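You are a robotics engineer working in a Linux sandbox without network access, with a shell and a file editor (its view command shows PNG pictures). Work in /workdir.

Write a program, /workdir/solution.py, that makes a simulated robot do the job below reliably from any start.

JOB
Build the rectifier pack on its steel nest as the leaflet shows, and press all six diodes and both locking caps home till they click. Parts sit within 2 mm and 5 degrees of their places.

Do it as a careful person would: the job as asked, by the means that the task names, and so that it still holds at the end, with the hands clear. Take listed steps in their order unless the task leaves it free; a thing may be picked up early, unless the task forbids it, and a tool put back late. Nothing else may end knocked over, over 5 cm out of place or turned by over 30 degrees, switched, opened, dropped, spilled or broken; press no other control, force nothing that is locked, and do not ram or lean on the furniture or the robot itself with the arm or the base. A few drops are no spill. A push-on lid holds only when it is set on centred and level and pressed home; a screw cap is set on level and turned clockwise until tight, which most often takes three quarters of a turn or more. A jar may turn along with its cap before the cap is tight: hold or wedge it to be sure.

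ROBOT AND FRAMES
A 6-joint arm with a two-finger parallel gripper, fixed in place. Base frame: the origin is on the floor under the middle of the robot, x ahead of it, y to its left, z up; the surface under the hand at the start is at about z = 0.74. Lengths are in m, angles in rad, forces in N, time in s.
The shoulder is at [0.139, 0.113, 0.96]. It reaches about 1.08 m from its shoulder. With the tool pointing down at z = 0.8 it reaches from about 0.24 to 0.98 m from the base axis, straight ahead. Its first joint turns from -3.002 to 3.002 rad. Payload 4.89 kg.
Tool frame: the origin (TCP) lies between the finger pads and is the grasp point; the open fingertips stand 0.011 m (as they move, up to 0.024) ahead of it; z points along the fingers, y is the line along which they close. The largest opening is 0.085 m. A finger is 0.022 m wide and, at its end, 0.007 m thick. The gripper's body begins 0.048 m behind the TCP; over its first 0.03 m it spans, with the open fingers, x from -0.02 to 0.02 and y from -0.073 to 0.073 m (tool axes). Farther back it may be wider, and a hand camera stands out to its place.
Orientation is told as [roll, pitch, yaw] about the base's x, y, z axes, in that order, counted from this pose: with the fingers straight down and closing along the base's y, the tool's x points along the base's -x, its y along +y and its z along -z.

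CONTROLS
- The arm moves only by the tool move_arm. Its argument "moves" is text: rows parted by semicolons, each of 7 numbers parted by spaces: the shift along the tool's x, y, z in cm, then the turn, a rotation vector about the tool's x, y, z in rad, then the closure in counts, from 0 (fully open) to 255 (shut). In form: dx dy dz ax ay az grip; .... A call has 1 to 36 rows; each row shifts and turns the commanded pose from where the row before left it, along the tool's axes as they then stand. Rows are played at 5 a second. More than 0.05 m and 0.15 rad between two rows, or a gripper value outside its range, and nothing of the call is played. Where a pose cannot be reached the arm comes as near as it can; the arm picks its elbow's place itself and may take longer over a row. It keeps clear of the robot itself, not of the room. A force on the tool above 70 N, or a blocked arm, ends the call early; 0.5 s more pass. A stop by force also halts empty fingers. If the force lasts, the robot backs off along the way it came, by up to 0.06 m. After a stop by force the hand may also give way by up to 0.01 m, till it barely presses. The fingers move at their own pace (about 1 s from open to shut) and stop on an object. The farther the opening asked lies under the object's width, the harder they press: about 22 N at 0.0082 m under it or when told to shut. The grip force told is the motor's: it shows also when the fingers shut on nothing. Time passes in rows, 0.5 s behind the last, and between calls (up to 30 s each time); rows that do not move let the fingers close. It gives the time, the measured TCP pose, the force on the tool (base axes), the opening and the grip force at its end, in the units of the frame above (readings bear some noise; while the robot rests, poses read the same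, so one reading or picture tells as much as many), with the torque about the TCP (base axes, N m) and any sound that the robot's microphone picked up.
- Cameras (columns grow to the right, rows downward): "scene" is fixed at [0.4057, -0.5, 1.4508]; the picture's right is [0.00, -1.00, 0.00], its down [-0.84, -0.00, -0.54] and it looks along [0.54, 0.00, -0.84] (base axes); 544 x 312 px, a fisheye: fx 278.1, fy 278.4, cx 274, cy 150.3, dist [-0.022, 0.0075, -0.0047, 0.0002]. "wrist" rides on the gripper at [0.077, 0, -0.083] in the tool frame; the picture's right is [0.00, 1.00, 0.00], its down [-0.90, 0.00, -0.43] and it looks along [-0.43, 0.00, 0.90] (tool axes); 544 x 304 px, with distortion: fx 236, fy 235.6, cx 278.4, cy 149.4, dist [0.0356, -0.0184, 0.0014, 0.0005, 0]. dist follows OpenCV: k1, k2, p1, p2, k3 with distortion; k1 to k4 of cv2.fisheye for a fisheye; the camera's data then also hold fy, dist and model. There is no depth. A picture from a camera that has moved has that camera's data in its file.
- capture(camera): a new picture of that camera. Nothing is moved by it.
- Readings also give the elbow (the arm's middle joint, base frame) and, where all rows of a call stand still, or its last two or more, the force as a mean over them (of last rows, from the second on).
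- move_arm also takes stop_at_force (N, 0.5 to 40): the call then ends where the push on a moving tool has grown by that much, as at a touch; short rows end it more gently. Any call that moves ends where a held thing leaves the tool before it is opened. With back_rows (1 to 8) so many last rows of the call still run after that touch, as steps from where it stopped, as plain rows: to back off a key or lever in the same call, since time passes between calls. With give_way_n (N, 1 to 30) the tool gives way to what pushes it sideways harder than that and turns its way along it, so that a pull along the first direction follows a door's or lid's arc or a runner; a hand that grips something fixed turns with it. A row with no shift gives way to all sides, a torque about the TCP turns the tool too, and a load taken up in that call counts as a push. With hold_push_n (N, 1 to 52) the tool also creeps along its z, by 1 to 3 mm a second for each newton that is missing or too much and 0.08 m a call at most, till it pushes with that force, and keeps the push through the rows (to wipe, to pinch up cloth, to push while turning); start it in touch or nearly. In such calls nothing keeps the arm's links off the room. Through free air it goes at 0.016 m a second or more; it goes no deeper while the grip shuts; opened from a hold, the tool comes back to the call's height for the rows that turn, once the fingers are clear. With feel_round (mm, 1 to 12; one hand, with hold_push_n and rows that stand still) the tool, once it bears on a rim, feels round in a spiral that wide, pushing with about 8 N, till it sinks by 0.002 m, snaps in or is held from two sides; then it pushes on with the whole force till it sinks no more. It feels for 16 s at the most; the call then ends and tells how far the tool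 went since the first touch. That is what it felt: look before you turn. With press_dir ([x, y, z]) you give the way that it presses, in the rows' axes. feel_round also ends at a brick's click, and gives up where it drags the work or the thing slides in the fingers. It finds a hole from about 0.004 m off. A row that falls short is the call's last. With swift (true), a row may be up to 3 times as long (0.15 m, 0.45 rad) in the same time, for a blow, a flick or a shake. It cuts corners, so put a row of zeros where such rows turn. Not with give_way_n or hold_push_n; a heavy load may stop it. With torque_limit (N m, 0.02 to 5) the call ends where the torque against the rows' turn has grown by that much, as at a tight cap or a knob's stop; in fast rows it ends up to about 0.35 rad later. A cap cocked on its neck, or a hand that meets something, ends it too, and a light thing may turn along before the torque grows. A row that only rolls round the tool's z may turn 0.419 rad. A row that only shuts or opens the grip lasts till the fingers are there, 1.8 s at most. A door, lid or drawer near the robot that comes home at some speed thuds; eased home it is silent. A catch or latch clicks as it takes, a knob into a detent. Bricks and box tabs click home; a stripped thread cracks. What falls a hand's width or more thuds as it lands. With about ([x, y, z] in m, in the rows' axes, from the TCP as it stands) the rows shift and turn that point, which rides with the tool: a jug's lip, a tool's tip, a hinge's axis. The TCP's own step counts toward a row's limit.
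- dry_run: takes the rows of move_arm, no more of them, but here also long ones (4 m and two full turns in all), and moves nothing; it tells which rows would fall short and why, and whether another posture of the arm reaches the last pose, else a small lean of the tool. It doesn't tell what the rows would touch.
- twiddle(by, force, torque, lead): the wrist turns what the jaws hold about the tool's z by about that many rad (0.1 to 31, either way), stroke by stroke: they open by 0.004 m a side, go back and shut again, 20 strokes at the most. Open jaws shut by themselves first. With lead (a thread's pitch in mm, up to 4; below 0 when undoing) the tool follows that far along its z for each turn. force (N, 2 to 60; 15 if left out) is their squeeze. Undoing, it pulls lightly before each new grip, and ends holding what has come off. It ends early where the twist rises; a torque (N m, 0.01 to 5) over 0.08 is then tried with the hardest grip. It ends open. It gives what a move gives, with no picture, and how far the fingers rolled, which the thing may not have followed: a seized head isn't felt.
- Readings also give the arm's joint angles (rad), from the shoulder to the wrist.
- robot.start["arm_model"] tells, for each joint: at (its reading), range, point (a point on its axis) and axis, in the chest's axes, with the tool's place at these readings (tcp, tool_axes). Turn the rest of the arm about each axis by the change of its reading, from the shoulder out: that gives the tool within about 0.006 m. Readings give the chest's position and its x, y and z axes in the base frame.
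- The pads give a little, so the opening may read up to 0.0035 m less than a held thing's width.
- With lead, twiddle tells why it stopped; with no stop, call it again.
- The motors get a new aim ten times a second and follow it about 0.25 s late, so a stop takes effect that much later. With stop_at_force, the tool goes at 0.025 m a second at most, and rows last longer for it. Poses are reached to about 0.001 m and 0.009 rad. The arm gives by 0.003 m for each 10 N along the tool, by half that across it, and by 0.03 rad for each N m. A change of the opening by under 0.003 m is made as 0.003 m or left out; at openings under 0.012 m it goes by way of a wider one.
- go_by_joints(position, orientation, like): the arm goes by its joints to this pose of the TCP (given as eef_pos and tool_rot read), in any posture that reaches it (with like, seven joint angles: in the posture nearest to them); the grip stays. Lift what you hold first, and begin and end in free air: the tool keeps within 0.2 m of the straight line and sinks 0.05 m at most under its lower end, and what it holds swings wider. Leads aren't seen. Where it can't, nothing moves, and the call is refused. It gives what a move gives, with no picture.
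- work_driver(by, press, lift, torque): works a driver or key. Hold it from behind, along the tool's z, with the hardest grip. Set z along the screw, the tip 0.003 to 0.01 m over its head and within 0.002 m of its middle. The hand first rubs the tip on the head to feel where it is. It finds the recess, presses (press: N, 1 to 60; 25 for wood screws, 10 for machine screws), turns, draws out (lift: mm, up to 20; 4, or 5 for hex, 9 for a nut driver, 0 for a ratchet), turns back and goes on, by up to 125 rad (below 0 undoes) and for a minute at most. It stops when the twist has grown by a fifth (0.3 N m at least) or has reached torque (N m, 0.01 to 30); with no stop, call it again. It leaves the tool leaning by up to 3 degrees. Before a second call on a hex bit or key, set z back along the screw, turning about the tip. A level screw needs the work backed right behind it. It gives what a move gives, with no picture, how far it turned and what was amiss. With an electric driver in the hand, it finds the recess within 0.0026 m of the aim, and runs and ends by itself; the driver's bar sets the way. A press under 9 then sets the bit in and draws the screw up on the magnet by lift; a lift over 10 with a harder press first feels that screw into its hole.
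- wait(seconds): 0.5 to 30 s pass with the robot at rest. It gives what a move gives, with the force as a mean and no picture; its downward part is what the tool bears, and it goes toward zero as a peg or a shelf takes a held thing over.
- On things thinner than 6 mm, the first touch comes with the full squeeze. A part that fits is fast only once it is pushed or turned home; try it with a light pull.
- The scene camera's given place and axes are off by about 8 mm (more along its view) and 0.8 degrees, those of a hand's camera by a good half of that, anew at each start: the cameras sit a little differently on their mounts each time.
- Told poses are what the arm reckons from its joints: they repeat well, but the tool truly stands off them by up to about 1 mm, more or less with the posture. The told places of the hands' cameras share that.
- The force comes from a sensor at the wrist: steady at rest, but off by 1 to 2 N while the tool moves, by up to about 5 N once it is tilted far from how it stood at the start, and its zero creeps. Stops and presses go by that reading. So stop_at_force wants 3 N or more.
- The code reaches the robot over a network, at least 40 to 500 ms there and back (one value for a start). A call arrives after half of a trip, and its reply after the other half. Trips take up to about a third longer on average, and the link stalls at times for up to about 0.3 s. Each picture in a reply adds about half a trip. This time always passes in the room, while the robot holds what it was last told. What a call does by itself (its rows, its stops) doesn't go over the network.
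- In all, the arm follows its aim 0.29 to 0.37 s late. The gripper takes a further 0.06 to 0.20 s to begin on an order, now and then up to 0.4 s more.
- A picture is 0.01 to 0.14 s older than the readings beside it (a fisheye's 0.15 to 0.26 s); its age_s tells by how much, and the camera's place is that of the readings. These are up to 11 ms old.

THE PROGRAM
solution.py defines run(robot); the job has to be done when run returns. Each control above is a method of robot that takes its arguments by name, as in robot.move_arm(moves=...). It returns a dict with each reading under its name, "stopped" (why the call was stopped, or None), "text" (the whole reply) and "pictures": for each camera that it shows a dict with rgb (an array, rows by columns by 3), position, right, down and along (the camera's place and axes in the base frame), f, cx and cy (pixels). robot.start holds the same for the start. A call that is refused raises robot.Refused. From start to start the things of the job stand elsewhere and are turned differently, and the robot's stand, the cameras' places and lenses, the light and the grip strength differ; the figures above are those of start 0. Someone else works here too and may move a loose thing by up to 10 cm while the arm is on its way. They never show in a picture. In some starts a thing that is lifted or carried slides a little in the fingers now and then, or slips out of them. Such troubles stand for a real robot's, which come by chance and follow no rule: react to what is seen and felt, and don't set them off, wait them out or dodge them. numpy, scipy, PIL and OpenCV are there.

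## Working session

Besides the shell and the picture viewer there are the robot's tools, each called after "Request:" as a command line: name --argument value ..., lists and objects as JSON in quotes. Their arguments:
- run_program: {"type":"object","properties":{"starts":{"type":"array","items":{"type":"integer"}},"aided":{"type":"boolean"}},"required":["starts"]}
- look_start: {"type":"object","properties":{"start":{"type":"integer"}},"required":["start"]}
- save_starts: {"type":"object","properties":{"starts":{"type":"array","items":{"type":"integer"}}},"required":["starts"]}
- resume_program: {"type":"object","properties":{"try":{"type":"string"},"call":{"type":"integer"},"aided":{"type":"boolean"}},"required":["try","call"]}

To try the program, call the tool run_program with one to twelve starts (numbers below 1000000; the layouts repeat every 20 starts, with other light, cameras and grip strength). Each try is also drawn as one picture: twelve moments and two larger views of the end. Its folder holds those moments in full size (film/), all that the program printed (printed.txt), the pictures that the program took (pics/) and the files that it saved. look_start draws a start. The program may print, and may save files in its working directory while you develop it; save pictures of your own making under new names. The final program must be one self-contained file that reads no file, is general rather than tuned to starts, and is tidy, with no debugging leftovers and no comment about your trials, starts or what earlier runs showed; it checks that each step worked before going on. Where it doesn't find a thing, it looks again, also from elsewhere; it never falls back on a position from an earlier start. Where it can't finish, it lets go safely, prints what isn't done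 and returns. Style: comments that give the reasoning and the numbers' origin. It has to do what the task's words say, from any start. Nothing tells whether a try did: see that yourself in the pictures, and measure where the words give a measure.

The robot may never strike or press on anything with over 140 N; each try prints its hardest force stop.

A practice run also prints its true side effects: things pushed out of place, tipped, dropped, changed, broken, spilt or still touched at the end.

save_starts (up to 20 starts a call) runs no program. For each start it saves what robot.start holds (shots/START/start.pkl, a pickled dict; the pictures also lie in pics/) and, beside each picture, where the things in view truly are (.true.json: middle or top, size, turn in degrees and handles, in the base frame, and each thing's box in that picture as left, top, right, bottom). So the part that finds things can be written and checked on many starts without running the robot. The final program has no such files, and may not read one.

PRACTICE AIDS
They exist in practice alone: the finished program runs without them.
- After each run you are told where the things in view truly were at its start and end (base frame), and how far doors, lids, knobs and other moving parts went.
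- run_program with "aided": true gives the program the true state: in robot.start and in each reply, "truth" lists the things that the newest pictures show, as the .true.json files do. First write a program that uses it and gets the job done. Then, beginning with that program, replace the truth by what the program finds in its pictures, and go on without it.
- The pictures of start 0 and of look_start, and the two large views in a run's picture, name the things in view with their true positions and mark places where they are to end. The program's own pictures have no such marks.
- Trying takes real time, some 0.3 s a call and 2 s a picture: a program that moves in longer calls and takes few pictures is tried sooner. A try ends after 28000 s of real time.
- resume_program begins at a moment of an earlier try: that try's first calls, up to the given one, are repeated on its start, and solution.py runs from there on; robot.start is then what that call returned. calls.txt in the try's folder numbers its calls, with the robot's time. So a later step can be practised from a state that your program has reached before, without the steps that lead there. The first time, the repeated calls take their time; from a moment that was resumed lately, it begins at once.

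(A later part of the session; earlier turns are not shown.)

```bash
cd /workdir && cat src/10_base.py src/20_shapes.py src/30_arm.py
```

```text
"""Builds the rectifier pack on its steel nest, guided by the wrist camera.

The leaflet's order: large heat sink on the nest's pins, three black diodes in its
pockets, lead frame and small heat sink on its posts, three red diodes in the small
sink's pockets, two locking caps on the posts.

Poses are 4x4 matrices, lengths in m. Each part is a small wire model whose edges are
fitted to pictures. All pins, posts and diodes have a lead-in of 1.3 mm or more, which
takes up the arm's own 0.7 mm.
"""
import collections
import contextlib
import copy
import functools
import itertools

import cv2
import numpy as np
from scipy.ndimage import gaussian_filter
from scipy.spatial.transform import Rotation

MM = 1e-3
DEG = np.pi / 180
UP = np.array([0.0, 0.0, 1.0])
BENCH_Z = 0.74  # as told; the nest's measured height replaces it


class Trouble(Exception):
    """A step went wrong in a way that a new look and a new attempt may mend."""


class Setback(Trouble):
    """A trouble that is worth only one more attempt: a hard knock, or a search of the whole bench in vain."""


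def rot(vector):
    return Rotation.from_rotvec(vector).as_matrix()


def rotvec(matrix):
    return Rotation.from_matrix(matrix).as_rotvec()


def pose(position=(0, 0, 0), axes=np.eye(3)):
    T = np.eye(4)
    T[:3, :3], T[:3, 3] = axes, position
    return T


def flat(position, yaw=0.0):
    return pose(position, rot(UP * yaw))


def inv(T):
    return pose(-T[:3, :3].T @ T[:3, 3], T[:3, :3].T)


def apply(T, points):
    return np.asarray(points) @ T[:3, :3].T + T[:3, 3]


def shifted(T, shift):
    return pose(T[:3, 3] + shift, T[:3, :3])


def raised(T, height):
    return shifted(T, UP * height)


def nudged(T, step):
    """T shifted by step[:3] and turned about its own origin by step[3:], in the outer axes."""
    return pose(T[:3, 3] + step[:3], rot(step[3:]) @ T[:3, :3])


def offset(T, origin):
    """The step that nudges origin to T."""
    return np.r_[T[:3, 3] - origin[:3, 3], rotvec(T[:3, :3] @ origin[:3, :3].T)]


def is_near(T, other, distance, angle):
    step = offset(T, other)
    return np.linalg.norm(step[:3]) < distance and np.linalg.norm(step[3:]) < angle


def polar(radius, angle, z=0.0):
    return np.stack(np.broadcast_arrays(radius * np.cos(angle), radius * np.sin(angle), z), -1)


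def heading(vector):
    return np.arctan2(vector[1], vector[0])


def wrap(angle):
    return (angle + np.pi) % (2 * np.pi) - np.pi


def unit(vectors):
    return vectors / (np.linalg.norm(vectors, axis=-1, keepdims=True) + 1e-12)


def apart(a, b):
    """Distance in plan view."""
    return float(np.hypot(a[0] - b[0], a[1] - b[1]))


def spaced(first, last, count):
    return first + (last - first) * (np.arange(count) + 0.5) / count


def lattice(*axes):
    return np.stack(np.meshgrid(*axes, indexing="ij"), -1).reshape(-1, len(axes)).astype(float)


def disc(radius):
    return cv2.getStructuringElement(cv2.MORPH_ELLIPSE, (2 * int(radius) + 1,) * 2)


# ---------------------------------------------------------------- the parts' shapes

class Shape:
    """Edges to look for in pictures, and the solids that hide them or stand in the way.

    Sizes are given in mm and kept in m. An edge point carries its direction and the
    normals of the two faces that meet there: it shows if either faces the camera.
    """

    def __init__(self, name, colour="metal"):
        self.name, self.colour = name, colour
        self.skin = {}  # for each colour, points of the surface with their normals
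        self.edges = np.zeros((0, 12))
        self.outline = np.zeros((0, 3))  # points that bound it
        self.flanks = np.zeros((0, 5))  # point on the axis, radius, slope: outlines of round things
        self.boxes = np.zeros((0, 7))  # middle, yaw, half sizes
        self.drums = np.zeros((0, 5))  # x, y, foot, top, radius
        self.ring = None  # of a plate: inner radius, outer radius, half angle, thickness
        self.length = None  # of a diode's or cap's body
        self.plain = False  # of one colour and with soft corners, so that only its outline shows well

    def edge(self, points, along, face_a, face_b):
        self.edges = np.vstack([self.edges, np.hstack(np.broadcast_arrays(points * MM, along, face_a, face_b))])
        self.outline = np.vstack([self.outline, points * MM])

    def line(self, a, b, face_a, face_b, count):
        a, b = np.array(a, float), np.array(b, float)
        self.edge(a + (b - a) * spaced(0, 1, count)[:, None], unit(b - a), face_a, face_b)

    def arc(self, centre, radius, z, half, count, face_a=(0, 1), face_b=(0, 1)):
        """Faces are given as (outward, upward)."""
        a = spaced(-half, half, count)
        self.edge(centre + polar(radius, a, z), polar(1, a + np.pi / 2),
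                  polar(face_a[0], a, face_a[1]), polar(face_b[0], a, face_b[1]))

    def plate(self, inner, outer, half, thick):
        """A ring sector about the origin, its middle on the x axis."""
        self.ring = (inner * MM, outer * MM, half, thick * MM)
        for radius, out, count in ((inner, -1, 50), (outer, 1, 90)):
            self.arc(0, radius, thick, half, count, (0, 1), (out, 0))
            self.arc(0, radius, 0, half, count // 2, (out, 0), (out, 0))
        for side in (-1, 1):
            a, face = side * half, polar(1, side * (half + np.pi / 2))
            self.line(polar(inner, a, thick), polar(outer, a, thick), UP, face, 14)
            self.line(polar(inner, a), polar(outer, a), face, face, 7)

    def fin(self, angle, inner, outer, width, foot, top, outlined=False):
        half = np.array([outer - inner, width, top - foot]) / 2 * MM
        self.boxes = np.vstack([self.boxes, [*polar((inner + outer) / 2, angle, (foot + top) / 2) * MM, angle, *half]])
        if outlined:
            across = polar(width / 2, angle + np.pi / 2)
            root, end = polar(inner, angle, top), polar(outer, angle, top)
            self.line(root + across, end + across, UP, UP, 3)
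            self.line(root - across, end - across, UP, UP, 3)
            self.line(end - across, end + across, UP, UP, 2)

    def turned(self, centre, profile, rims, count=16, along=5):
        """A round thing from its (radius, z) profile; rims lists the corners that show as circles."""
        profile = np.array(profile, float)
        step = np.diff(profile, axis=0)
        faces = unit(np.c_[step[:, 1], -step[:, 0]])
        for i in rims:
            self.arc(centre, *profile[i], np.pi, count, faces[max(i - 1, 0)], faces[min(i, len(faces) - 1)])
        rings = centre + polar(profile[:, :1], spaced(0, 2 * np.pi, count), profile[:, 1:])
        self.outline = np.vstack([self.outline, rings.reshape(-1, 3) * MM])
        for (radius, z), (grow, rise) in zip(profile, step):
            if rise > 2:
                for t in spaced(0, 1, along):
                    flank = [*(centre + UP * (z + t * rise)) * MM, (radius + t * grow) * MM, grow / rise]
                    self.flanks = np.vstack([self.flanks, flank])
                drum = np.array([*centre[:2], z, z + rise, min(radius, radius + grow)]) * MM
                self.drums = np.vstack([self.drums, drum])

    def paint(self, colour, rings):
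        """Rings of surface points, each as (radius, z, outward, upward)."""
        a = spaced(-np.pi, np.pi, 14)
        self.skin[colour] = np.vstack([np.c_[polar(r, a, z) * MM, polar(out, a, up)] for r, z, out, up in rings])

    def seen_from(self, eye):
        """Points and directions of the edges that show from eye (in the shape's frame)."""
        sight = unit(eye - self.edges[:, :3])
        a, b = (sight * self.edges[:, 6:9]).sum(1), (sight * self.edges[:, 9:]).sum(1)
        facing = a * b < 0 if self.plain else np.maximum(a, b) > 0.15
        points, along = [self.edges[facing, :3]], [self.edges[facing, 3:6]]
        sight = eye - self.flanks[:, :3]
        reach = np.hypot(sight[:, 0], sight[:, 1]) + 1e-9
        cosine = (self.flanks[:, 3] + self.flanks[:, 4] * sight[:, 2]) / reach
        ok = (abs(cosine) < 0.9) & (reach > 0.25 * abs(sight[:, 2]))
        for side in (-1, 1):
            a = np.arctan2(sight[ok, 1], sight[ok, 0]) + side * np.arccos(cosine[ok])
            points.append(self.flanks[ok, :3] + polar(self.flanks[ok, 3], a))
            along.append(polar(self.flanks[ok, 4], a, 1.0))
        points, along = np.vstack(points), np.vstack(along)
        shown = ~self.hides(points, eye)
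        return points[shown], along[shown]

    def on_ring(self, points, grow=0.0):
        inner, outer, half, _ = self.ring
        radius = np.hypot(points[..., 0], points[..., 1])
        beyond = (abs(np.arctan2(points[..., 1], points[..., 0])) - half) * radius
        return (radius > inner - grow) & (radius < outer + grow) & (beyond < grow)

    def hides(self, points, eye, grow=-0.2 * MM):
        """Which of the points the shape's solids, grown by so much, hide from eye."""
        ray = unit(eye - points) + 1e-12
        start = points + ray * 0.6 * MM
        hidden = np.zeros(len(points), bool)
        for box in self.boxes:
            axes = rot(UP * box[3])
            origin, way = (start - box[:3]) @ axes, ray @ axes
            a, b = (-box[4:] - grow - origin) / way, (box[4:] + grow - origin) / way
            hidden |= np.maximum(np.minimum(a, b).max(1), 0) < np.maximum(a, b).min(1)
        for x, y, foot, top, radius in self.drums:
            a, b = (foot - start[:, 2]) / ray[:, 2], (top - start[:, 2]) / ray[:, 2]
            enter, leave = np.maximum(np.minimum(a, b), 0), np.maximum(a, b)
            origin, way = start[:, :2] - [x, y], ray[:, :2]
            nearest = np.clip(-(origin * way).sum(1) / (way ** 2).sum(1), enter, leave)
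            hidden |= (leave > enter) & (np.linalg.norm(origin + way * nearest[:, None], axis=1) < radius + grow)
        if self.ring:
            for z in np.linspace(0, self.ring[3], 3):
                t = (z - start[:, 2]) / ray[:, 2]
                hidden |= (t > 0) & self.on_ring(start + ray * t[:, None], grow)
        return hidden

    def height(self, points, grow=0.0):
        """Top of the upright shape over points of its plan view; -inf beside it."""
        top = np.full(points.shape[:-1], -np.inf)
        if self.ring:
            top[self.on_ring(points, grow)] = self.ring[3]
        for box in self.boxes:
            local = abs((points - box[:3]) @ rot(UP * box[3]))
            inside = (local[..., 0] < box[4] + grow) & (local[..., 1] < box[5] + grow)
            top[inside] = np.maximum(top[inside], box[2] + box[6])
        for x, y, _, high, radius in self.drums:
            inside = np.hypot(points[..., 0] - x, points[..., 1] - y) < radius + grow
            top[inside] = np.maximum(top[inside], high)
        return top


class Stack:
    """Shapes that rest on each other, each with its pose, to be fitted to a picture as one."""

    def __init__(self, members):
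        self.members = members

    def seen_from(self, eye):
        edges = []
        for index, (shape, T) in enumerate(self.members):
            points, along = shape.seen_from(apply(inv(T), eye))
            points, along = apply(T, points), along @ T[:3, :3].T
            edges.append(np.c_[points, along][~covered(points, eye, self.members[index + 1:])])
        return np.hsplit(np.vstack(edges), 2)


def covered(points, eye, things):
    """Which of the points are hidden from eye by things (shapes with poses), or blurred by their edges."""
    hidden = np.zeros(len(points), bool)
    for shape, T in things:
        hidden |= shape.hides(apply(inv(T), points), apply(inv(T), eye), 0.7 * MM)
    return hidden


# All sizes below are measured from close pictures of the parts, to about 0.2 mm.
POSTS = polar(36.0, np.array([-98, 98]) * DEG)
POCKET_ANGLES = np.array([0, -55, 55]) * DEG
LARGE_HOLES = polar(54.0, np.array([-85, 85]) * DEG)
NEST_TOP = 16 * MM


def make_nest():
    """Origin on the bench under the arc's centre; the arc goes over the wider side, +x."""
    nest = Shape("steel nest")
    x = LARGE_HOLES[0, 0]
    front, back, side = x - 42.9, x + 73.9, 87.4
    corners = np.array([[front, -side, 0], [back, -side, 0], [back, side, 0], [front, side, 0]])
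    for a, b in zip(corners, np.roll(corners, -1, 0)):
        along = unit(b - a)
        a, b, face = a + 4 * along, b - 4 * along, np.cross(along, UP)
        nest.line(a + 15.4 * UP, b + 15.4 * UP, UP, face, 40)
        nest.line(a, b, face, face, 16)
    nest.boxes = np.array([[(front + back) / 2, 0, 8, 0, (back - front) / 2, side, 8]]) * MM
    for pin in LARGE_HOLES:
        nest.turned(pin, [(3, 16), (3, 24), (1.5, 28), (0, 28)], [2], along=3)
    for corner in corners:  # bolt heads
        x, y = corner[:2] - 10 * np.sign(corner[:2])
        nest.drums = np.vstack([nest.drums, np.array([x, y, 16, 21.5, 6.5]) * MM])
    return nest


def make_large():
    sink = Shape("large heat sink")
    sink.plate(27, 65, 112 * DEG, 6)
    for hole, post in zip(LARGE_HOLES, POSTS):
        sink.arc(hole, 3.2, 6, np.pi, 16)
        sink.turned(post, [(2.9, 6), (2.9, 25.5), (1.5, 28), (0, 28)], [2], 8, 6)
    for angle in POCKET_ANGLES:
        sink.arc(polar(52, angle), 6.5, 6, np.pi, 24)
    for angle in (*np.linspace(12, 43, 7), 67, 76, 94, 99.3, 104.6, 110):
        for side in (-1, 1):
            sink.fin(side * angle * DEG, 56, 65, 1.7, 6, 14)
    return sink


def make_frame():
    frame = Shape("lead frame", "blue")
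    frame.plate(27, 43, 111 * DEG, 8)
    for hole in POSTS:
        frame.arc(hole, 3.3, 8, np.pi, 16)
    for angle in POCKET_ANGLES + 12 * DEG:  # copper tabs
        frame.fin(angle, 43.5, 49.3, 4, 6, 7.2, outlined=True)
    return frame


def make_small():
    sink = Shape("small heat sink")
    sink.plate(19, 43, 111 * DEG, 6)
    for hole in POSTS:
        sink.arc(hole, 3.3, 6, np.pi, 16)
    for angle in POCKET_ANGLES:
        sink.arc(polar(29, angle), 6.5, 6, np.pi, 24)
    for angle in (21, 25.3, 29.7, 34, 73.3, 76.6, 80):
        for side in (-1, 1):
            sink.fin(side * angle * DEG, 26, 42, 1.5, 6, 14)
    return sink


def make_diode(colour):
    """Origin under the copper base; then the coloured body, then the lead."""
    diode = Shape(colour + " diode", colour)
    profile = [(0, 0), (5.7, 0), (6.3, 0.6), (6.3, 6.8), (5.55, 6.8), (5.55, 12.8), (0.6, 12.8), (0.6, 19)]
    diode.turned(np.zeros(3), profile, [2, 4, 5], 32)
    diode.length = 12.8 * MM
    diode.flanks = diode.flanks[diode.flanks[:, 3] > MM]  # the lead is thinner than the blur
    diode.paint("copper", [(4, 0, 0, -1), (6.3, 1.5, 1, 0), (6.3, 3.5, 1, 0), (6.3, 5.5, 1, 0), (6.1, 6.8, 0, 0.3)])
    diode.paint(colour, [(5.55, 8, 1, 0), (5.55, 10, 1, 0), (5.55, 12, 1, 0), (4.2, 12.8, 0, 1)])
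    return diode


def make_cap():
    cap = Shape("locking cap", "cream")
    cap.turned(np.zeros(3), [(0, 0), (6.3, 0), (7, 0.7), (7, 10.7), (5.7, 12), (0, 12)], [1, 2, 3, 4], 40, 10)
    cap.length, cap.plain = 12 * MM, True
    cap.paint("cream", [(5.5, 0, 0, -1), (7, 1, 1, 0), (7, 4, 1, 0), (7, 7, 1, 0), (7, 10, 1, 0), (4.5, 12, 0, 1)])
    return cap


NEST, LARGE, FRAME, SMALL = make_nest(), make_large(), make_frame(), make_small()
BLACK, RED, CAP = make_diode("black"), make_diode("red"), make_cap()


# ---------------------------------------------------------------- the arm

FINGERS_DOWN = np.diag([-1.0, 1.0, -1.0])
OPENING = 85 * MM
CAMERA_MOUNT = np.array([0.077, 0.0, -0.083])  # as told, in the tool frame
PAD_HALF, PAD_THICK = 11 * MM, 7 * MM


def tip_ahead(gap):
    """How far the fingertips stand ahead of the TCP: they swing on 57 mm links."""
    return np.sqrt((57.15 * MM) ** 2 - (gap / 2 - 5.5 * MM) ** 2) - 32.85 * MM


def hand_axes(yaw, pitch=0.0):
    """Tool axes; at pitch 0 the fingers point down and the camera looks toward yaw.

    A positive pitch leans the wrist toward yaw and lifts the camera away from the bench.
    """
    return rot(UP * yaw) @ rot([0, pitch, 0]) @ FINGERS_DOWN


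def tips_at(point, axes, gap):
    """The tool pose that has the point midway between the fingertips."""
    return pose(point - axes[:, 2] * tip_ahead(gap), axes)


def lean_and_yaw(axes):
    """Splits tool axes into a turn about the vertical and, after it, a lean."""
    across = np.cross(-UP, axes[:, 2])
    lean = unit(across) * np.arctan2(np.linalg.norm(across), -axes[2, 2])
    return lean, heading(-(rot(-lean) @ axes)[:, 0])


class Arm:
    """Turns poses into move_arm rows.

    Rows add to the commanded pose, which the arm follows only to 0.7 mm and which is
    never told. So it is reckoned here (aim) and drawn gently toward the readings.
    """

    def __init__(self, robot):
        self.robot = robot
        self.reading = robot.start
        self.clicked = False
        self.closure = 0
        self.biases = []
        self.note_bias(robot.start["pictures"]["wrist"])
        self.aim = self.pose
        model = robot.start["arm_model"]
        point, axis = np.array(model["point"]), np.array(model["axis"])
        self.base = point[0] + robot.start["chest position"]
        self.wrist_side = (point[5] - point[0]) @ axis[1]
        self.forearm_side = (point[4] - point[0]) @ axis[1]
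        self.upper_arm = np.linalg.norm(np.cross(point[3] - point[1], axis[1]))
        self.forearm = np.linalg.norm(np.cross(point[4] - point[3], axis[1]))
        self.wrist_link = np.linalg.norm(np.cross(point[6] - point[5], axis[6]))
        self.tool_length = (np.array(model["tcp"]) - point[5]) @ axis[6]
        self.roll_range = model["range"][6][1]

    def note_bias(self, picture):
        """The TCP's readings and the camera's told places differ by a fixed shift; the latter count."""
        told = apply(pose(self.reading["eef_pos"], self.axes), CAMERA_MOUNT)
        self.biases.append(picture["position"] - told)

    @property
    def axes(self):
        return Rotation.from_euler("xyz", self.reading["tool_rot"]).as_matrix() @ FINGERS_DOWN

    @property
    def pose(self):
        return pose(self.reading["eef_pos"] + np.median(self.biases[-9:], 0), self.axes)

    @property
    def gap(self):
        return self.reading["finger_gap"]

    @property
    def tips(self):
        return apply(self.pose, UP * tip_ahead(self.gap))

    @property
    def force(self):
        return np.array(self.reading["wrist_force"])

    def swing(self, T):
        """The first joint's angle for a tool pose."""
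        wrist = T[:3, 3] - self.tool_length * T[:3, 2] - self.base
        return heading(wrist) - np.arcsin(min(1.0, self.wrist_side / np.hypot(*wrist[:2])))

    def links(self, T):
        """Elbow, forearm's end and the two wrist joints for a tool pose; None if out of reach."""
        swing = self.swing(T)
        out, side = polar(1, swing), polar(1, swing + np.pi / 2)
        link = np.cross(T[:3, 2], side)
        wrist = T[:3, 3] - self.tool_length * T[:3, 2]
        bend = wrist - self.wrist_link * unit(link)
        end = bend - side * (self.wrist_side - self.forearm_side)
        x, z = (end - self.base) @ out, end[2] - self.base[2]
        span = np.hypot(x, z)
        roll = np.arctan2(unit(link) @ T[:3, 1], -unit(link) @ T[:3, 0])
        if not 0.22 < span < self.upper_arm + self.forearm - 0.004:
            return None
        if np.linalg.norm(link) < 0.3 or abs(roll) > self.roll_range - 0.01:
            return None
        rise = np.arctan2(z, x) + np.arccos(
            (self.upper_arm ** 2 + span ** 2 - self.forearm ** 2) / (2 * self.upper_arm * span))
        elbow = self.base + side * self.forearm_side + self.upper_arm * (out * np.cos(rise) + UP * np.sin(rise))
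        return elbow, end, bend, wrist

    def between(self, start, goal, step, turn):
        """Poses along a straight way; the yaw goes the way round that the last joint allows."""
        (lean0, yaw0), (lean1, yaw1) = lean_and_yaw(start[:3, :3]), lean_and_yaw(goal[:3, :3])
        swing0, swing1 = self.swing(start), self.swing(goal)
        spin = wrap(yaw1 - swing1) - wrap(yaw0 - swing0) + wrap(swing1 - swing0)
        shift = goal[:3, 3] - start[:3, 3]
        count = int(max(np.linalg.norm(shift) / step, np.hypot(spin, np.linalg.norm(lean1 - lean0)) / turn) + 0.999)
        return [pose(start[:3, 3] + t * shift, rot(lean0 + t * (lean1 - lean0)) @ hand_axes(yaw0 + t * spin))
                for t in np.linspace(0, 1, max(count, 1) + 1)[1:]]

    def play(self, poses, **options):
        """Sends the poses as rows; returns why the arm stopped early, or None."""
        for first in range(0, len(poses), 36):
            rows, start, last = [], self.aim, self.aim
            for T in poses[first:first + 36]:
                step = inv(last) @ T
                numbers = (*step[:3, 3] * 100, *rotvec(step[:3, :3]))
                rows.append(" ".join(f"{n:.5f}" for n in numbers) + f" {self.closure}")
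                last = T
            try:
                self.reading = self.robot.move_arm(moves=";".join(rows), **options)
            except self.robot.Refused as refusal:
                raise Trouble(f"a move was refused: {refusal}") from refusal
            self.aim = last
            self.clicked |= any(sound in str(self.reading["text"]).lower() for sound in ("snap", "click"))
            stopped = self.reading["stopped"]
            if stopped and "row's line" in stopped:  # the command is cut back along the way only
                way = unit(last[:3, 3] - start[:3, 3])
                self.aim = shifted(last, way * (way @ (self.pose[:3, 3] - last[:3, 3])))
            elif stopped:
                self.aim = self.pose
            if stopped and "passed its limit" in stopped:
                raise Setback(stopped)
            if stopped:
                return stopped
        return None

    def move(self, *goals, step=0.04, turn=0.14):
        """A move through free air."""
        poses = [self.aim]
        for goal in goals:
            poses += self.between(poses[-1], goal, step, turn)
        stopped = self.play(poses[1:] + poses[-1:])
        if stopped:
            raise Trouble(stopped)
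        error = offset(self.pose, self.aim)
        if np.linalg.norm(error[:3]) > 5 * MM:
            self.aim = self.pose
            raise Trouble("the arm fell short of a pose")
        self.aim = nudged(self.aim, error * (1.0 if np.linalg.norm(error[:3]) > 1.5 * MM else 0.3))

    def feel(self, shift, force, step=MM, brisk=0.0):
        """A straight move that ends at a touch, slow after its first, brisk stretch; returns whether it touched."""
        length = np.linalg.norm(shift)
        marks = np.r_[np.linspace(0, brisk, int(brisk / (3.5 * MM)) + 1, endpoint=False)[1:],
                      np.linspace(brisk, length, int((length - brisk) / step) + 2)[int(brisk == 0):]]
        stopped = self.play([shifted(self.aim, unit(shift) * mark) for mark in marks], stop_at_force=force)
        if stopped and "as much as was asked" not in stopped:
            raise Trouble(stopped)
        return bool(stopped)

    @property
    def gap_asked(self):
        return OPENING * (1 - self.closure / 255)

    def open_to(self, gap):
        closure = int(np.clip(round(255 * (1 - gap / OPENING)), 0, 255))
        if closure != self.closure:
            self.closure = closure
            self.play([self.aim] * 2)
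```

```bash
cd /workdir && cat src/40_vision.py
```

```text
# ---------------------------------------------------------------- pictures

# Log ratios green/red and green/blue of the bench's mat under white light.
MAT_TINT = np.array([0.235, 0.145])
CAMERA_AXES = np.array([[0, -0.9026, -0.4305], [1, 0, 0], [0, -0.4305, 0.9026]])  # as told
MOUNT = pose(CAMERA_MOUNT, CAMERA_AXES)


def tint_of(rgb):
    log = np.log(rgb + 4)
    return log[..., 1:2] - log[..., ::2]


def pad_strips(gap):
    """The pads' bare metal sides, which face the camera, in the tool frame (measured in pictures)."""
    pads, half, tip, face = Shape("pads"), gap / 2 / MM, tip_ahead(gap) / MM, np.array([1.0, 0, 0])
    for side in (-1, 1):
        inner, outer = side * (half + 1.54), side * (half + 6.74)
        for y in (inner, outer):
            pads.line([11.2, y, tip - 5], [11.2, y, tip - 35], face, face, 14)
        for z in (tip - 3.22, tip - 37.26):
            pads.line([11.2, inner + side, z], [11.2, outer - side, z], face, face, 5)
    return pads


class Camera:
    """The wrist camera: its colour balance and how it truly sits on its mount."""

    def __init__(self, arm):
        self.arm = arm
        self.correction = np.eye(4)
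        self.gains = np.ones(3, np.float32)
        self.finger_pictures = []

    def take(self):
        data = self.arm.robot.capture(camera="wrist")["pictures"]["wrist"]
        self.arm.note_bias(data)
        return Picture(self, data, self.arm.gap)

    def learn(self, picture):
        """Improves balance and mount from a picture with the fingers wide open; returns it redone.

        The mat's own colour is known, so its tint gives the colour cast. The camera sits
        some 5 mm off its told place; the pads show where, to 0.3 mm near the fingertips.
        """
        tint = tint_of(picture.soft)[picture.mat & picture.open]
        if len(tint) > 2000:
            red, blue = np.exp(np.median(tint, 0) - MAT_TINT)
            self.gains = self.gains * np.array([red, 1, blue], np.float32)
        own = copy.copy(picture)
        own.told, own.open = MOUNT, np.ones_like(picture.open)
        self.finger_pictures.append(own)
        pads, pictures = pad_strips(picture.gap), self.finger_pictures
        across = lattice(*[np.arange(-12, 12.1, 0.5) * MM] * 2) @ CAMERA_AXES[:, :2].T
        guesses, self.correction = [MOUNT @ inv(MOUNT @ self.correction)], np.eye(4)
        guesses += [best_shift(pads, pose(CAMERA_AXES[:, 2] * depth), own, across)
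                    for depth in np.arange(-18, 18.1, 2) * MM]
        guesses = [fit(pads, T, [own], [3 * MM] * 3 + [0.006] * 3, (3, 2)) for T in guesses]
        best = max(guesses, key=lambda T: sum(p.agreement(pads, T) for p in pictures))
        best = fit(pads, pose(best[:3, 3]), pictures, [3 * MM] * 3 + [0.006] * 3, (3, 2, 1.5))
        self.correction = inv(MOUNT) @ inv(best) @ MOUNT
        return Picture(self, picture.data, picture.gap)


class Picture:
    def __init__(self, camera, data, gap):
        self.camera, self.data, self.gap = camera, data, gap
        axes = Rotation.from_matrix(np.c_[data["right"], data["down"], data["along"]]).as_matrix()
        self.told = pose(data["position"], axes)
        self.tool = self.told @ inv(MOUNT)
        rgb = data["rgb"].astype(np.float32) * camera.gains
        self.sharp = cv2.GaussianBlur(rgb, (0, 0), 0.6)
        self.soft = cv2.GaussianBlur(rgb, (0, 0), 1.0)
        tint = tint_of(self.soft)
        # Greenness is 0.19 on the mat in any light, 0.1 or less on floor, walls and parts.
        self.mat = tint.mean(2) - 0.5 * np.maximum(abs(tint[..., 0] - tint[..., 1] - 0.09) - 0.2, 0) > 0.125
        self.open = self.beside_fingers()

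    def colours(self):
        """How like each of the parts' colours each pixel is, 0 to 1 (tints measured in pictures)."""
        tint, value = tint_of(self.soft), self.soft.max(2)
        mat = (self.mat & self.open).astype(np.float32)
        usual = np.median(value[mat > 0]) if mat.any() else value.mean()
        level = value * (cv2.blur(mat, (61, 61)) + 0.02) / (cv2.blur(value * mat, (61, 61)) + 0.02 * usual)

        def near(middle, spread):
            return np.exp(-0.25 * ((((tint - middle) / spread) ** 2).sum(2)) ** 2)

        def ramp(image, zero, one):
            return np.clip((image - zero) / (one - zero), 0, 1)

        glare = ramp(self.data["rgb"].min(2).astype(np.float32), 215, 235)
        warmth = tint[..., 1] - tint[..., 0]
        red = ramp(tint[..., 0] + 0.7 * tint[..., 1], -0.3, -0.7)
        brass = ramp(tint[..., 1] + 2 * tint[..., 0], 0.1, 0.3)
        return {"copper": ramp(warmth, 0.2, 0.5) * (1 - brass) * (1 - red),
                "red": red,
                "blue": near([0.58, -0.55], [0.25, 0.25]),
                "black": ramp(level, 0.85, 0.5) * near([-0.03, 0.05], [0.15, 0.17]),
                "cream": np.maximum(ramp(level, 0.45, 0.7) * near([0.01, 0.15], [0.07, 0.052]), glare),
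                "metal": near([0.02, 0.035], [0.09, 0.065])}

    def telling(self, shape):
        """The colour by which a cap or a diode is first noticed."""
        return self.colours["cream"] if shape is CAP else self.colours["copper"] + self.colours["red"]

    def slopes(self):
        """The colour gradient's squares and product (xx, xy, yy) at each pixel."""
        x, y = (cv2.Sobel(self.sharp, cv2.CV_32F, *way) / 8 for way in ((1, 0), (0, 1)))
        return [(a * b).sum(2) * self.open for a, b in ((x, x), (x, y), (y, y))]

    def likeness(self, shape, T, shifts=np.zeros((1, 3)), others=()):
        """How well the picture shows a diode or cap at T moved by each of the shifts; a true one gets 0.6 or more.

        Counted are its colours on its surface, edges along its lines, and none of its colours just outside.
        """
        eye, middle = apply(inv(T), self.eye[:3, 3]), apply(T, UP * 6 * MM)
        moves = (self.project(middle + shifts) - self.project(middle))[:, None]
        colour = 1.0
        for name, skin in shape.skin.items():
            weight = np.maximum((unit(eye - skin[:, :3]) * skin[:, 3:]).sum(1), 0) * ~shape.hides(skin[:, :3], eye)
            pixels = self.project(apply(T, skin[:, :3])) + moves
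            like = np.where(self.shows(pixels), self.sample(self.colours[name], pixels), 0.15)
            colour = colour * ((like @ weight + 0.2) / (weight.sum() + 0.4)) ** (1 / len(shape.skin))
        _, pixels, normals = self.edge_points(shape, T, others)
        if len(pixels) < 10:
            return np.zeros(len(shifts))
        xx, xy, yy = (self.sample(image, pixels + moves) for image in self.slopes)
        across = np.maximum(normals[:, 0] ** 2 * xx + 2 * normals.prod(1) * xy + normals[:, 1] ** 2 * yy, 0)
        slope = np.maximum(np.sqrt(across) - np.sqrt(np.maximum(xx + yy - across, 0)), 0)
        hull = cv2.convexHull(self.project(apply(T, shape.edges[:, :3])).astype(np.float32))[:, 0]
        halo = hull + 3 * unit(hull - hull.mean(0)) + moves
        return 0.6 * (colour + (slope / (slope + 8)).mean(1) - self.sample(self.telling(shape), halo).mean(1))

    @property
    def eye(self):
        return self.told @ self.camera.correction

    def project(self, points):
        local = apply(inv(self.eye), points)
        x, y = np.moveaxis(np.clip(local[..., :2] / np.maximum(local[..., 2:], 1e-3), -1.5, 1.5), -1, 0)
        k1, k2, p1, p2, k3 = self.data["dist"]
        r = x * x + y * y
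        gain = 1 + r * (k1 + r * (k2 + r * k3))
        u = x * gain + 2 * p1 * x * y + p2 * (r + 2 * x * x)
        v = y * gain + p1 * (r + 2 * y * y) + 2 * p2 * x * y
        return np.stack([u * self.data["f"] + self.data["cx"], v * self.data["fy"] + self.data["cy"]], -1)

    def rays(self, pixels):
        """The pixels' lines of sight in the camera's frame."""
        d = self.data
        matrix = np.array([[d["f"], 0, d["cx"]], [0, d["fy"], d["cy"]], [0, 0, 1.0]])
        ideal = cv2.undistortPoints(np.array(pixels, float).reshape(-1, 1, 2), matrix, np.array(d["dist"], float))
        return np.c_[ideal[:, 0], np.ones(len(ideal))]

    def ground(self, rays, z):
        """Where the lines of sight meet the height z."""
        rays = rays @ self.eye[:3, :3].T
        return self.eye[:3, 3] + rays * (z - self.eye[2, 3]) / np.minimum(rays[:, 2:], -1e-3)

    def beside_fingers(self):
        """Pixels that the gripper leaves free: pad, finger and linkage as three blocks a side."""
        free = np.ones(self.mat.shape, np.uint8)
        half, tip = self.gap / 2 / MM, tip_ahead(self.gap) / MM
        pad = [half, half + 7]
        blocks = (np.vstack([lattice([-11, 11], pad, [tip - 2, tip - 45]), lattice([-9, 9], pad, [tip])]),
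                  lattice([-8, 8], [half, half + 15], [tip - 15, tip - 60]),
                  np.vstack([lattice([-15, 15], [half - 2, half + 29], [tip - 46]),
                             lattice([-16, 16], [0, 68], [-66])]))
        for block in blocks:
            for side in (-1, 1):
                pixels = self.project(apply(self.tool, block * [MM, side * MM, MM]))
                cv2.fillConvexPoly(free, cv2.convexHull(np.round(pixels).astype(np.int32)), 0)
        return cv2.erode(free, disc(1), borderValue=0).astype(bool)

    def sample(self, image, pixels):
        if pixels.size == 0:
            return np.zeros(pixels.shape[:-1])
        rows = pixels.astype(np.float32).reshape(-1, *pixels.shape[-2:])
        return cv2.remap(image.astype(np.float32, copy=False), rows, None, cv2.INTER_LINEAR).reshape(pixels.shape[:-1])

    def shows(self, pixels):
        return self.sample(self.open, pixels) > 0.99

    def edge_points(self, shape, T, others=()):
        """The shape's visible edge points with their pixels and the normals there."""
        eye = self.eye[:3, 3]
        points, along = shape.seen_from(apply(inv(T), eye))
        points, along = apply(T, points), along @ T[:3, :3].T
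        pixels = self.project(points)
        keep = self.shows(pixels) & ~covered(points, eye, others)
        points, along, pixels = points[keep], along[keep], pixels[keep]
        tangent = unit(self.project(points + along * 0.1 * MM) - pixels)
        return points, pixels, np.c_[-tangent[:, 1], tangent[:, 0]]

    def contrast(self, pixels, normals, reach):
        """Colour gradient along each normal, every quarter pixel out to reach."""
        steps = np.arange(-reach - 0.5, reach + 0.51, 0.25)
        profile = 0
        for aside in (-0.8, 0, 0.8):
            line = (pixels + aside * normals[:, ::-1] * [-1, 1])[:, None] + steps[:, None] * normals[:, None]
            line = line.astype(np.float32)
            profile = profile + cv2.remap(self.sharp, line[..., 0], line[..., 1], cv2.INTER_CUBIC) / 3
        return steps[2:-2], np.linalg.norm(profile[:, 4:] - profile[:, :-4], axis=2)

    def pull(self, points, normals):
        """How far each edge moves across itself, in pixels, per m that its point moves."""
        local = apply(inv(self.eye), points)
        across = np.c_[normals, -(normals * local[:, :2]).sum(1) / local[:, 2]]
        return (across * self.data["f"] / local[:, 2:]) @ self.eye[:3, :3].T

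    def match(self, shape, T, reach, others=()):
        """Finds the nearest strong edge for each edge point: points, pulls, misses (px), weights."""
        points, pixels, normals = self.edge_points(shape, T, others)
        if len(points) < 5:
            return np.zeros((1, 3)), np.zeros((1, 3)), np.full(1, 9.0), np.zeros(1)
        steps, slope = self.contrast(pixels, normals, reach)
        peak = (slope[:, 1:-1] >= slope[:, 2:]) & (slope[:, 1:-1] > slope[:, :-2])
        score = peak * slope[:, 1:-1] * np.exp(-0.5 * (steps[1:-1] / (0.6 * reach)) ** 2)
        row, best = np.arange(len(points)), score.argmax(1) + 1
        a, b, c = slope[row, best - 1], slope[row, best], slope[row, best + 1]
        found = score.max(1) > 0
        miss = np.where(found, steps[best] + 0.125 * (a - c) / np.minimum(a - 2 * b + c, -1e-6), reach)
        weight = found * np.clip((b - 2) / 14, 0, 1) / (1 + (miss / (0.25 * reach)) ** 2)
        return points, self.pull(points, normals), miss, weight

    def agreement(self, shape, T, others=()):
        """0 to 1: how much of the shape's edges the picture shows, right where they should be."""
        return float(self.match(shape, T, 2.0, others)[3].mean())


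EDGE_NOISE = 0.5  # px; wider than the scatter of one point, since neighbours err alike


def fit(shape, T, pictures, spread, reaches=(4, 2.5, 1.5), others=(), axes=np.eye(3)):
    """Refines a pose on the edges in the pictures.

    spread tells how far T may be off, as three shifts and three turns in the given axes.
    """
    basis = np.kron(np.eye(2), axes) * np.array(spread, float)
    prior, amount = T, np.zeros(6)
    for reach in np.repeat(reaches, 2):
        normal, right = np.eye(6), -amount
        for picture in pictures:
            points, pull, miss, weight = picture.match(shape, T, reach, others)
            J = np.c_[pull, np.cross(points - T[:3, 3], pull)] @ basis / EDGE_NOISE
            normal = normal + J.T @ (J * weight[:, None])
            right = right + J.T @ (weight * miss / EDGE_NOISE)
        amount = amount + np.linalg.solve(normal, right)
        T = nudged(prior, basis @ amount)
    return T


def best_shift(shape, T, picture, shifts, others=()):
    """Of T moved by each of the shifts (rows of 3 or 6), the one with most edge under its lines."""
    points, pixels, normals = picture.edge_points(shape, T, others)
    if len(points) < 5:
        return T
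    shifts = np.pad(shifts, ((0, 0), (0, 6 - shifts.shape[1])))
    pull = picture.pull(points, normals)
    moves = np.c_[pull, np.cross(points - T[:3, 3], pull)] @ shifts.T
    steps, slope = picture.contrast(pixels, normals, np.ceil(min(abs(moves).max() + 1, 40)))
    slope = slope / (slope + 15)  # so that a few glints do not outvote the rest
    index = np.clip(np.round((moves - steps[0]) * 4).astype(int), 0, len(steps) - 1)
    return nudged(T, shifts[np.take_along_axis(slope, index, 1).sum(0).argmax()])


def most_like(shape, T, picture, shifts, others=()):
    """Of T moved by each of the shifts, the best likeness and its pose."""
    likeness = picture.likeness(shape, T, shifts, others)
    return float(likeness.max()), shifted(T, shifts[likeness.argmax()])


class PlanView:
    """A grid of square cells on a level plane, along the axes of a frame."""

    def __init__(self, frame, xs, ys, cell):
        self.frame, self.cell, self.corner = frame, cell, np.array([xs[0], ys[0]])
        self.x, self.y = np.arange(*xs, cell), np.arange(*ys, cell)
        self.shape = (len(self.x), len(self.y))
        self.points = apply(frame, lattice(self.x, self.y, [0])).reshape(*self.shape, 3)

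    def index(self, points):
        cells = np.round((apply(inv(self.frame), points)[..., :2] - self.corner) / self.cell).astype(int)
        return tuple(np.moveaxis(np.clip(cells, 0, np.array(self.shape) - 1), -1, 0))

    def draw(self, picture, image):
        """The image as it lies on the plane, and which cells it covers."""
        pixels = picture.project(self.points)
        steep = unit(picture.eye[:3, 3] - self.points)[..., 2] > 0.45
        return picture.sample(image, pixels), picture.shows(pixels) & steep


def search_outline(plan, votes, shape, yaws):
    """Slides and turns a shape's outline over a plan of votes (+1 like the thing, -1 like the mat).

    Returns the best score (1 is perfect) and its pose on the plan.
    """
    radius = int((abs(shape.edges[:, :2]).max() * 1.2 + 20 * MM) / plan.cell)
    cells = np.arange(-radius, radius + 1) * plan.cell
    points = lattice(cells, cells, [0]).reshape(len(cells), len(cells), 3)
    body, near, far = (shape.height(points, grow * MM) > 0 for grow in (0, 4, 12))
    margin = far & ~near
    outline = (body / body.sum() - margin / margin.sum()).astype(np.float32) / 2
    best = (-1.0, None)
    for yaw in yaws:
        mask = cv2.warpAffine(outline, cv2.getRotationMatrix2D((radius, radius), yaw / DEG, 1), outline.shape)
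        score = cv2.filter2D(votes.astype(np.float32), -1, mask, borderType=cv2.BORDER_CONSTANT)
        cell = np.unravel_index(score.argmax(), score.shape)
        if score[cell] > best[0]:
            best = (float(score[cell]), pose(plan.points[cell], plan.frame[:3, :3] @ rot(UP * yaw)))
    return best
```

```bash
cd /workdir && cat src/50_bench.py
```

```text
# ---------------------------------------------------------------- the bench

TRAVEL = 62 * MM  # fingertips over the bench: clears the posts (44 mm) with a diode hanging below
CLUTTER = 19 * MM  # height given to all that is not mat and not known; the cartons are about as tall
BOARD_LEAN, BOARD_TOP = 22 * DEG, 0.27  # the leaflets' stands, measured in pictures


def hand_balls(gap):
    """Balls (x, y, z, radius in the tool frame) that hold fingers, knuckles, body and camera."""
    half, tip = gap / 2 / MM, tip_ahead(gap) / MM
    pairs = [(0, half + 3, tip - 8, 13), (0, half + 8, tip - 30, 15), (0, half + 16, tip - 55, 18), (0, 46, -66, 24)]
    return np.array(pairs + [(x, -y, z, r) for x, y, z, r in pairs]
                    + [(0, 0, -90, 43), (0, 0, -140, 45), (0, 0, -190, 50), (80, 0, -92, 36)]) * MM


def hand_points(gap):
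    """Points on the pads, the fingers' thick part, the knuckles, the body and the camera, in the tool frame."""
    half, tip = gap / 2 / MM, tip_ahead(gap) / MM
    side = np.vstack([lattice(np.linspace(-11, 11, 7), [half, half + 3.5, half + 7], [tip]),
                      lattice([-11, 11], [half, half + 7], tip - np.arange(6, 40, 6)),
                      lattice([-9, 0, 9], [half + 15], [tip - 9, tip - 19, tip - 32]),
                      lattice([-16, 0, 16], [half, half + 15, half + 29], [tip - 46]),
                      lattice([-20, 20], [0, 20, 40, 62], [-48, -63, -78]),
                      lattice([-42, 42], [0, 20], [-78, -100, -125]),
                      lattice([62, 95], [0, 22], [-75, -100])])
    return np.vstack([side, side * [1, -1, 1]]) * MM


class Relief:
    """Heights over a plan; tells how much room points have sideways."""

    def __init__(self, plan, heights):
        self.plan, self.heights, self.levels, self.distances = plan, heights, np.unique(heights), {}

    def room(self, points):
        """The least room along the last axis but one of the points."""
        cells = self.plan.index(points)
        level = np.searchsorted(self.levels, points[..., 2] - 0.2 * MM).clip(1)
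        room = np.full(level.shape, 1.0)
        for k in np.unique(level[level < len(self.levels)]):
            if k not in self.distances:
                lower = (self.heights < self.levels[k]).astype(np.uint8)
                self.distances[k] = cv2.distanceTransform(lower, cv2.DIST_L2, 5) * self.plan.cell
            room = np.where(level == k, self.distances[k][cells], room)
        return room.min(-1)


class Bench:
    """What stands still: the nest with what is built on it, the leaflets and the walls."""

    def __init__(self, arm, camera):
        self.arm, self.camera = arm, camera
        self.nest = None
        self.built = [(NEST, np.eye(4))]  # shapes with their poses in the nest's frame
        self.sides = None  # the mat's ends along the nest's y; walls may stand there
        self.door_frame = 28 * MM  # how much farther the links keep off: a door frame stands proud of the wall
        self.boards = []  # leaflets: frame at the foot's middle with x pointing back, and half width
        self.plan = self.mat = None  # the map: where bare mat was last seen

    @property
    def z(self):
        return BENCH_Z if self.nest is None else self.nest[2, 3]

    @property
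    def yaw(self):
        return heading(self.nest[:3, 0])

    @property
    def solids(self):
        return [(shape, self.nest @ T) for shape, T in self.built]

    def top(self, points, grow=0.0):
        """The height of the bench, or of what is built on it, over these points."""
        top = np.full(points.shape[:-1], self.z)
        for shape, T in self.solids:
            top = np.maximum(top, T[2, 3] + shape.height(apply(inv(T), points), grow))
        return top

    def clearance(self, T, gap):
        """How far hand and links keep off bench, walls and leaflets, beyond a margin; -1 out of reach."""
        links = self.arm.links(T)
        if links is None or self.sides is None:
            return -1.0 if links is None else 1.0
        elbow, end, bend, wrist = links
        balls = hand_balls(gap)
        centres = np.vstack([apply(T, balls[:, :3]), elbow, (elbow + end) / 2, end, bend, wrist])
        radii = np.r_[balls[:, 3], 0.08, 0.05, 0.085, 0.07, 0.07]  # the joints' housings
        y = apply(inv(self.nest), centres)[:, 1]
        off_walls = np.minimum(y - self.sides[0], self.sides[1] - y) - radii - 20 * MM
        off_walls[-5:] -= self.door_frame
        gaps = [off_walls, centres[-5:, 2] - radii[-5:] - self.z - 30 * MM]
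        for frame, half in self.boards:
            x, y, z = apply(inv(frame), centres).T
            before = z * np.sin(BOARD_LEAN) - x * np.cos(BOARD_LEAN)
            outside = np.maximum([before, abs(y) - half, z - BOARD_TOP], 0)
            gaps.append(np.linalg.norm(outside, axis=0) - radii - 5 * MM)
        return np.concatenate(gaps).min()

    def clear(self, T, gap):
        return self.clearance(T, gap) > 0

    def view(self, target, distance, yaw, pitch):
        """A clear pose that has the target in the picture's middle, as like the one asked as can be."""
        changes = lattice(np.arange(0, 50, 5), [0, 20, -20, 45, -45, 90, -90, 135, -135])
        for less, turn in sorted(changes, key=lambda change: change[0] + abs(change[1])):
            axes = hand_axes(yaw + turn * DEG, pitch - less * DEG)
            T = pose(target - axes @ (CAMERA_AXES[:, 2] * distance + CAMERA_MOUNT), axes)
            if self.clear(T, self.arm.gap):
                return T
        raise Trouble("no clear place to look from")

    def aloft(self, T):
        return raised(T, max(0.0, self.z + TRAVEL - apply(T, UP * tip_ahead(self.arm.gap))[2]))

    def above(self, T):
        """Drawn back along the fingers to the height for travel."""
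        return shifted(T, T[:3, 2] * (self.aloft(T)[2, 3] - T[2, 3]) / T[2, 2])

    def way_to(self, goal):
        """Up, across and down; where the hand would swing into something, it turns before the nest."""
        arm = self.arm
        start, end = self.aloft(arm.aim), self.aloft(goal)
        ways = [[end]]
        for x in (-0.06, -0.14):
            hub = np.r_[apply(self.nest, [x, 0, 0])[:2], max(start[2, 3], end[2, 3])]
            first, second = pose(hub, start[:3, :3]), pose(hub, end[:3, :3])
            ways += [[first, end], [second, end], [first, second, end]]
        least = min(0.0, self.clearance(start, arm.gap)) - 2 * MM  # where it is too near, it may still leave
        for way in ways:
            legs = zip([start] + way, way)
            if all(self.clearance(T, arm.gap) > least for a, b in legs for T in arm.between(a, b, 0.02, 0.1)):
                return [start, *way, goal]
        raise Trouble("there is no clear way for the arm")

    def travel(self, goal):
        step = offset(goal, self.arm.aim)
        straight = np.hypot(*step[:2]) < 4 * MM and np.linalg.norm(step[3:]) < 5 * DEG
        try:
            self.arm.move(*([goal] if straight else self.way_to(goal)))
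        except Trouble as trouble:
            if "on something outside" in str(trouble):  # a link has met something: keep farther off from now on
                self.door_frame += 20 * MM
            raise

    def look(self, T=None):
        """Takes a picture with an empty hand, from T if given, and brings the map up to date."""
        if T is not None:
            self.travel(T)
        picture = self.camera.take()
        self.note(picture)
        return picture

    def note(self, picture, held=()):
        mat, seen = self.plan.draw(picture, picture.mat)
        seen &= ~self.hidden(picture.eye, self.plan.points, held, 3 * MM, 0.15)
        self.mat[seen] = mat[seen] > 0.5

    @staticmethod
    def hidden(eye, points, things, grow, reach=15 * MM):
        """Which of the points (in rows of any shape) the things hide from an eye."""
        hidden = np.zeros(points.shape[:-1], bool)
        for shape, T in things:
            near = np.linalg.norm(points - T[:3, 3], axis=-1) < 2 * abs(shape.edges[:, :3]).max() + reach
            hidden[near] |= shape.hides(apply(inv(T), points[near]), apply(inv(T), eye[:3, 3]), grow)
        return hidden

    def relief(self, eye=None, wanted=()):
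        """Heights of all that is in the fingers' way, bar the wanted things as they were seen from eye."""
        points, free = self.plan.points, self.mat.copy()
        if eye is not None:
            below = eye[:3, 3] + (points - eye[:3, 3]) * (self.z - eye[2, 3]) / (points[..., 2:] - eye[2, 3])
            free |= self.hidden(eye, below, [self.solids[0], *wanted], 2 * MM)
        free = cv2.morphologyEx(free.astype(np.uint8), cv2.MORPH_CLOSE, disc(1)) > 0
        heights = np.where(free, self.z, self.z + CLUTTER)
        near = np.linalg.norm(points - self.nest[:3, 3], axis=2) < 0.125
        top = self.top(points[near])
        heights[near] = np.where(top > self.z, top, heights[near])
        return Relief(self.plan, heights)

    # -- the first look round

    def find_nest(self):
        """The nest is the dark oblong on the mat; looks until it has seen that from right above."""
        arm, camera = self.arm, self.camera
        plan = PlanView(flat(UP * (BENCH_Z + NEST_TOP / 2)), (-1.2, 1.2), (-1.2, 1.2), 5 * MM)
        mat, votes, pictures = np.zeros(plan.shape, np.uint8), np.zeros(plan.shape), []
        arm.move(pose([*arm.aim[:2, 3], BENCH_Z + 0.38], arm.aim[:3, :3]))  # above the leaflets
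        arm.open_to(OPENING)
        above = None
        for aside in (0, 0.15, -0.1, 0.3, 0, -0.2, 0.45, 0):
            picture = camera.learn(camera.take())
            pictures.append(picture)
            green, seen = plan.draw(picture, picture.mat)
            mat |= cv2.morphologyEx((seen & (green > 0.5)).astype(np.uint8), cv2.MORPH_OPEN, disc(3))
            grey = plan.draw(picture, picture.colours["metal"])[0]
            votes[seen] = (grey - green)[seen]
            middle, score = arm.aim[:3, 3], 0
            if mat.any():
                middle = plan.points[mat > 0].mean(0)
                hull = cv2.fillConvexPoly(np.zeros_like(mat), cv2.convexHull(cv2.findNonZero(mat)), 1)
                score, T = search_outline(plan, votes * hull, NEST, np.arange(0, 180, 5) * DEG)
            if score > 0.7:
                centre, yaw = apply(T, NEST.boxes[0, :3] * [1, 1, 0]), heading(T[:3, 0])
                yaw += np.pi * (polar(1, yaw) @ centre < 0)  # it faces the robot, as the leaflet does
                nest = flat([*centre[:2], BENCH_Z], yaw) @ pose(-NEST.boxes[0, :3] * [1, 1, 0])
                if above is not None and apart(above, centre) < 0.05:
                    return nest, pictures
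                above = centre
                arm.move(self.view(apply(nest, [0.04, 0, 0]), 0.46, yaw, 15 * DEG))
            else:
                yaw = heading(middle) + aside
                arm.move(self.view(polar(np.clip(np.hypot(*middle[:2]), 0.6, 0.8), yaw, BENCH_Z), 0.5, yaw, 0))
        raise Trouble("the steel nest is not to be seen")

    def map_room(self, pictures):
        """Walls are taken to stand at the mat's ends; a leaflet's foot is a long line with white behind it."""
        plan = PlanView(self.nest, (-0.1, 0.45), (-0.8, 0.9), 3 * MM)
        mat, white = np.zeros((2, *plan.shape), np.uint8)
        for picture in pictures:
            green, seen = plan.draw(picture, picture.mat)
            mat |= cv2.morphologyEx((seen & (green > 0.5)).astype(np.uint8), cv2.MORPH_OPEN, disc(2))
            white |= seen & (plan.draw(picture, np.maximum(picture.colours["metal"], picture.colours["cream"]))[0] > 0.5)
        matted = plan.y[mat.sum(0) > 10]
        self.sides, self.boards = (matted.min(), matted.max()), []
        foot = (mat & (1 - np.roll(mat, -1, 0)) & np.roll(white, -3, 0) & (1 - np.roll(mat, -12, 0))) > 0
        points = apply(inv(self.nest), plan.points[foot])
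        points = points[points[:, 0] > 0.09]  # behind the nest
        for _ in range(3):
            slopes, places = np.arange(-25, 25.1, 0.5) * DEG, np.arange(-0.3, 0.8, 2 * MM)
            counts = [np.histogram(points @ polar(1, a), places)[0] for a in slopes]
            i, j = np.unravel_index(cv2.blur(np.array(counts, float), (3, 1)).argmax(), np.shape(counts))
            frame = flat(polar(places[j] + MM, slopes[i]), slopes[i])
            x, y, _ = apply(inv(frame), points).T
            line = y[abs(x) < 4 * MM]
            if len(line) * plan.cell < 0.06:
                break
            # The fingers hide stretches of a foot, so it counts as going on until mat shows behind it.
            along = np.arange(-1.2, 1.2, plan.cell)
            ends = along[mat[plan.index(apply(self.nest @ frame, lattice([12 * MM], along, [0])))] > 0]
            ends = np.r_[along[0], ends, along[-1]]
            k = np.histogram(line, ends)[0].argmax()
            middle, half = (ends[k] + ends[k + 1]) / 2, (ends[k + 1] - ends[k]) / 2
            self.boards.append((self.nest @ frame @ pose([0, middle, 0]), half))
            points = points[(x < -8 * MM) | (abs(y - middle) > half + 0.15 * (x > 8 * MM))]

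    def on_board(self, picture, point):
        """Whether a leaflet stands between the camera and this point."""
        for frame, half in self.boards:
            eye, far = apply(inv(frame), [picture.eye[:3, 3], point])
            front = np.array([-np.cos(BOARD_LEAN), 0, np.sin(BOARD_LEAN)])
            if far @ front < 0 < eye @ front:
                crossing = eye + (far - eye) * (eye @ front) / ((eye - far) @ front)
                if abs(crossing[1]) < half + 10 * MM:
                    return True
        return False

    def survey(self):
        """Finds the nest, the room round it and, by a touch, its height. Returns the wide pictures."""
        arm = self.arm
        self.sides = None
        self.nest, pictures = self.find_nest()
        self.plan = PlanView(raised(self.nest, 6 * MM), (-0.3, 0.3), (-0.55, 0.5), MM)
        self.mat = np.zeros(self.plan.shape, bool)
        for y, distance in ((0.22, 0.34), (-0.12, 0.34)):
            arm.move(self.view(apply(self.nest, [0.06, y, 0]), distance, self.yaw, 15 * DEG))
            pictures.append(self.camera.learn(self.camera.take()))
        self.map_room(pictures[-3:])
        close = []
        for distance, pitch in ((0.22, 20), (0.17, 0)):
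            self.travel(self.view(apply(self.nest, [0.02, 0, NEST_TOP]), distance, self.yaw, pitch * DEG))
            close.append(self.camera.learn(self.camera.take()))
        self.nest = fit(NEST, self.nest, close, [0.01, 0.01, 0.002, 0, 0, 0.05], (12, 6, 3, 2))
        arm.open_to(10 * MM)
        self.travel(tips_at(apply(self.nest, [0, 0, NEST_TOP + 6 * MM]), hand_axes(self.yaw), arm.gap))
        if arm.feel(-UP * 12 * MM, 4) and abs(arm.tips[2] - NEST_TOP - self.z) < 2.5 * MM:
            self.nest[2, 3] = arm.tips[2] - NEST_TOP
        self.nest = fit(NEST, self.nest, close, [0.002, 0.002, 0, 0, 0, 0.01], (2, 1.5))
        for picture in pictures[-3:] + close:
            self.note(picture)
        return pictures[-3:]
```

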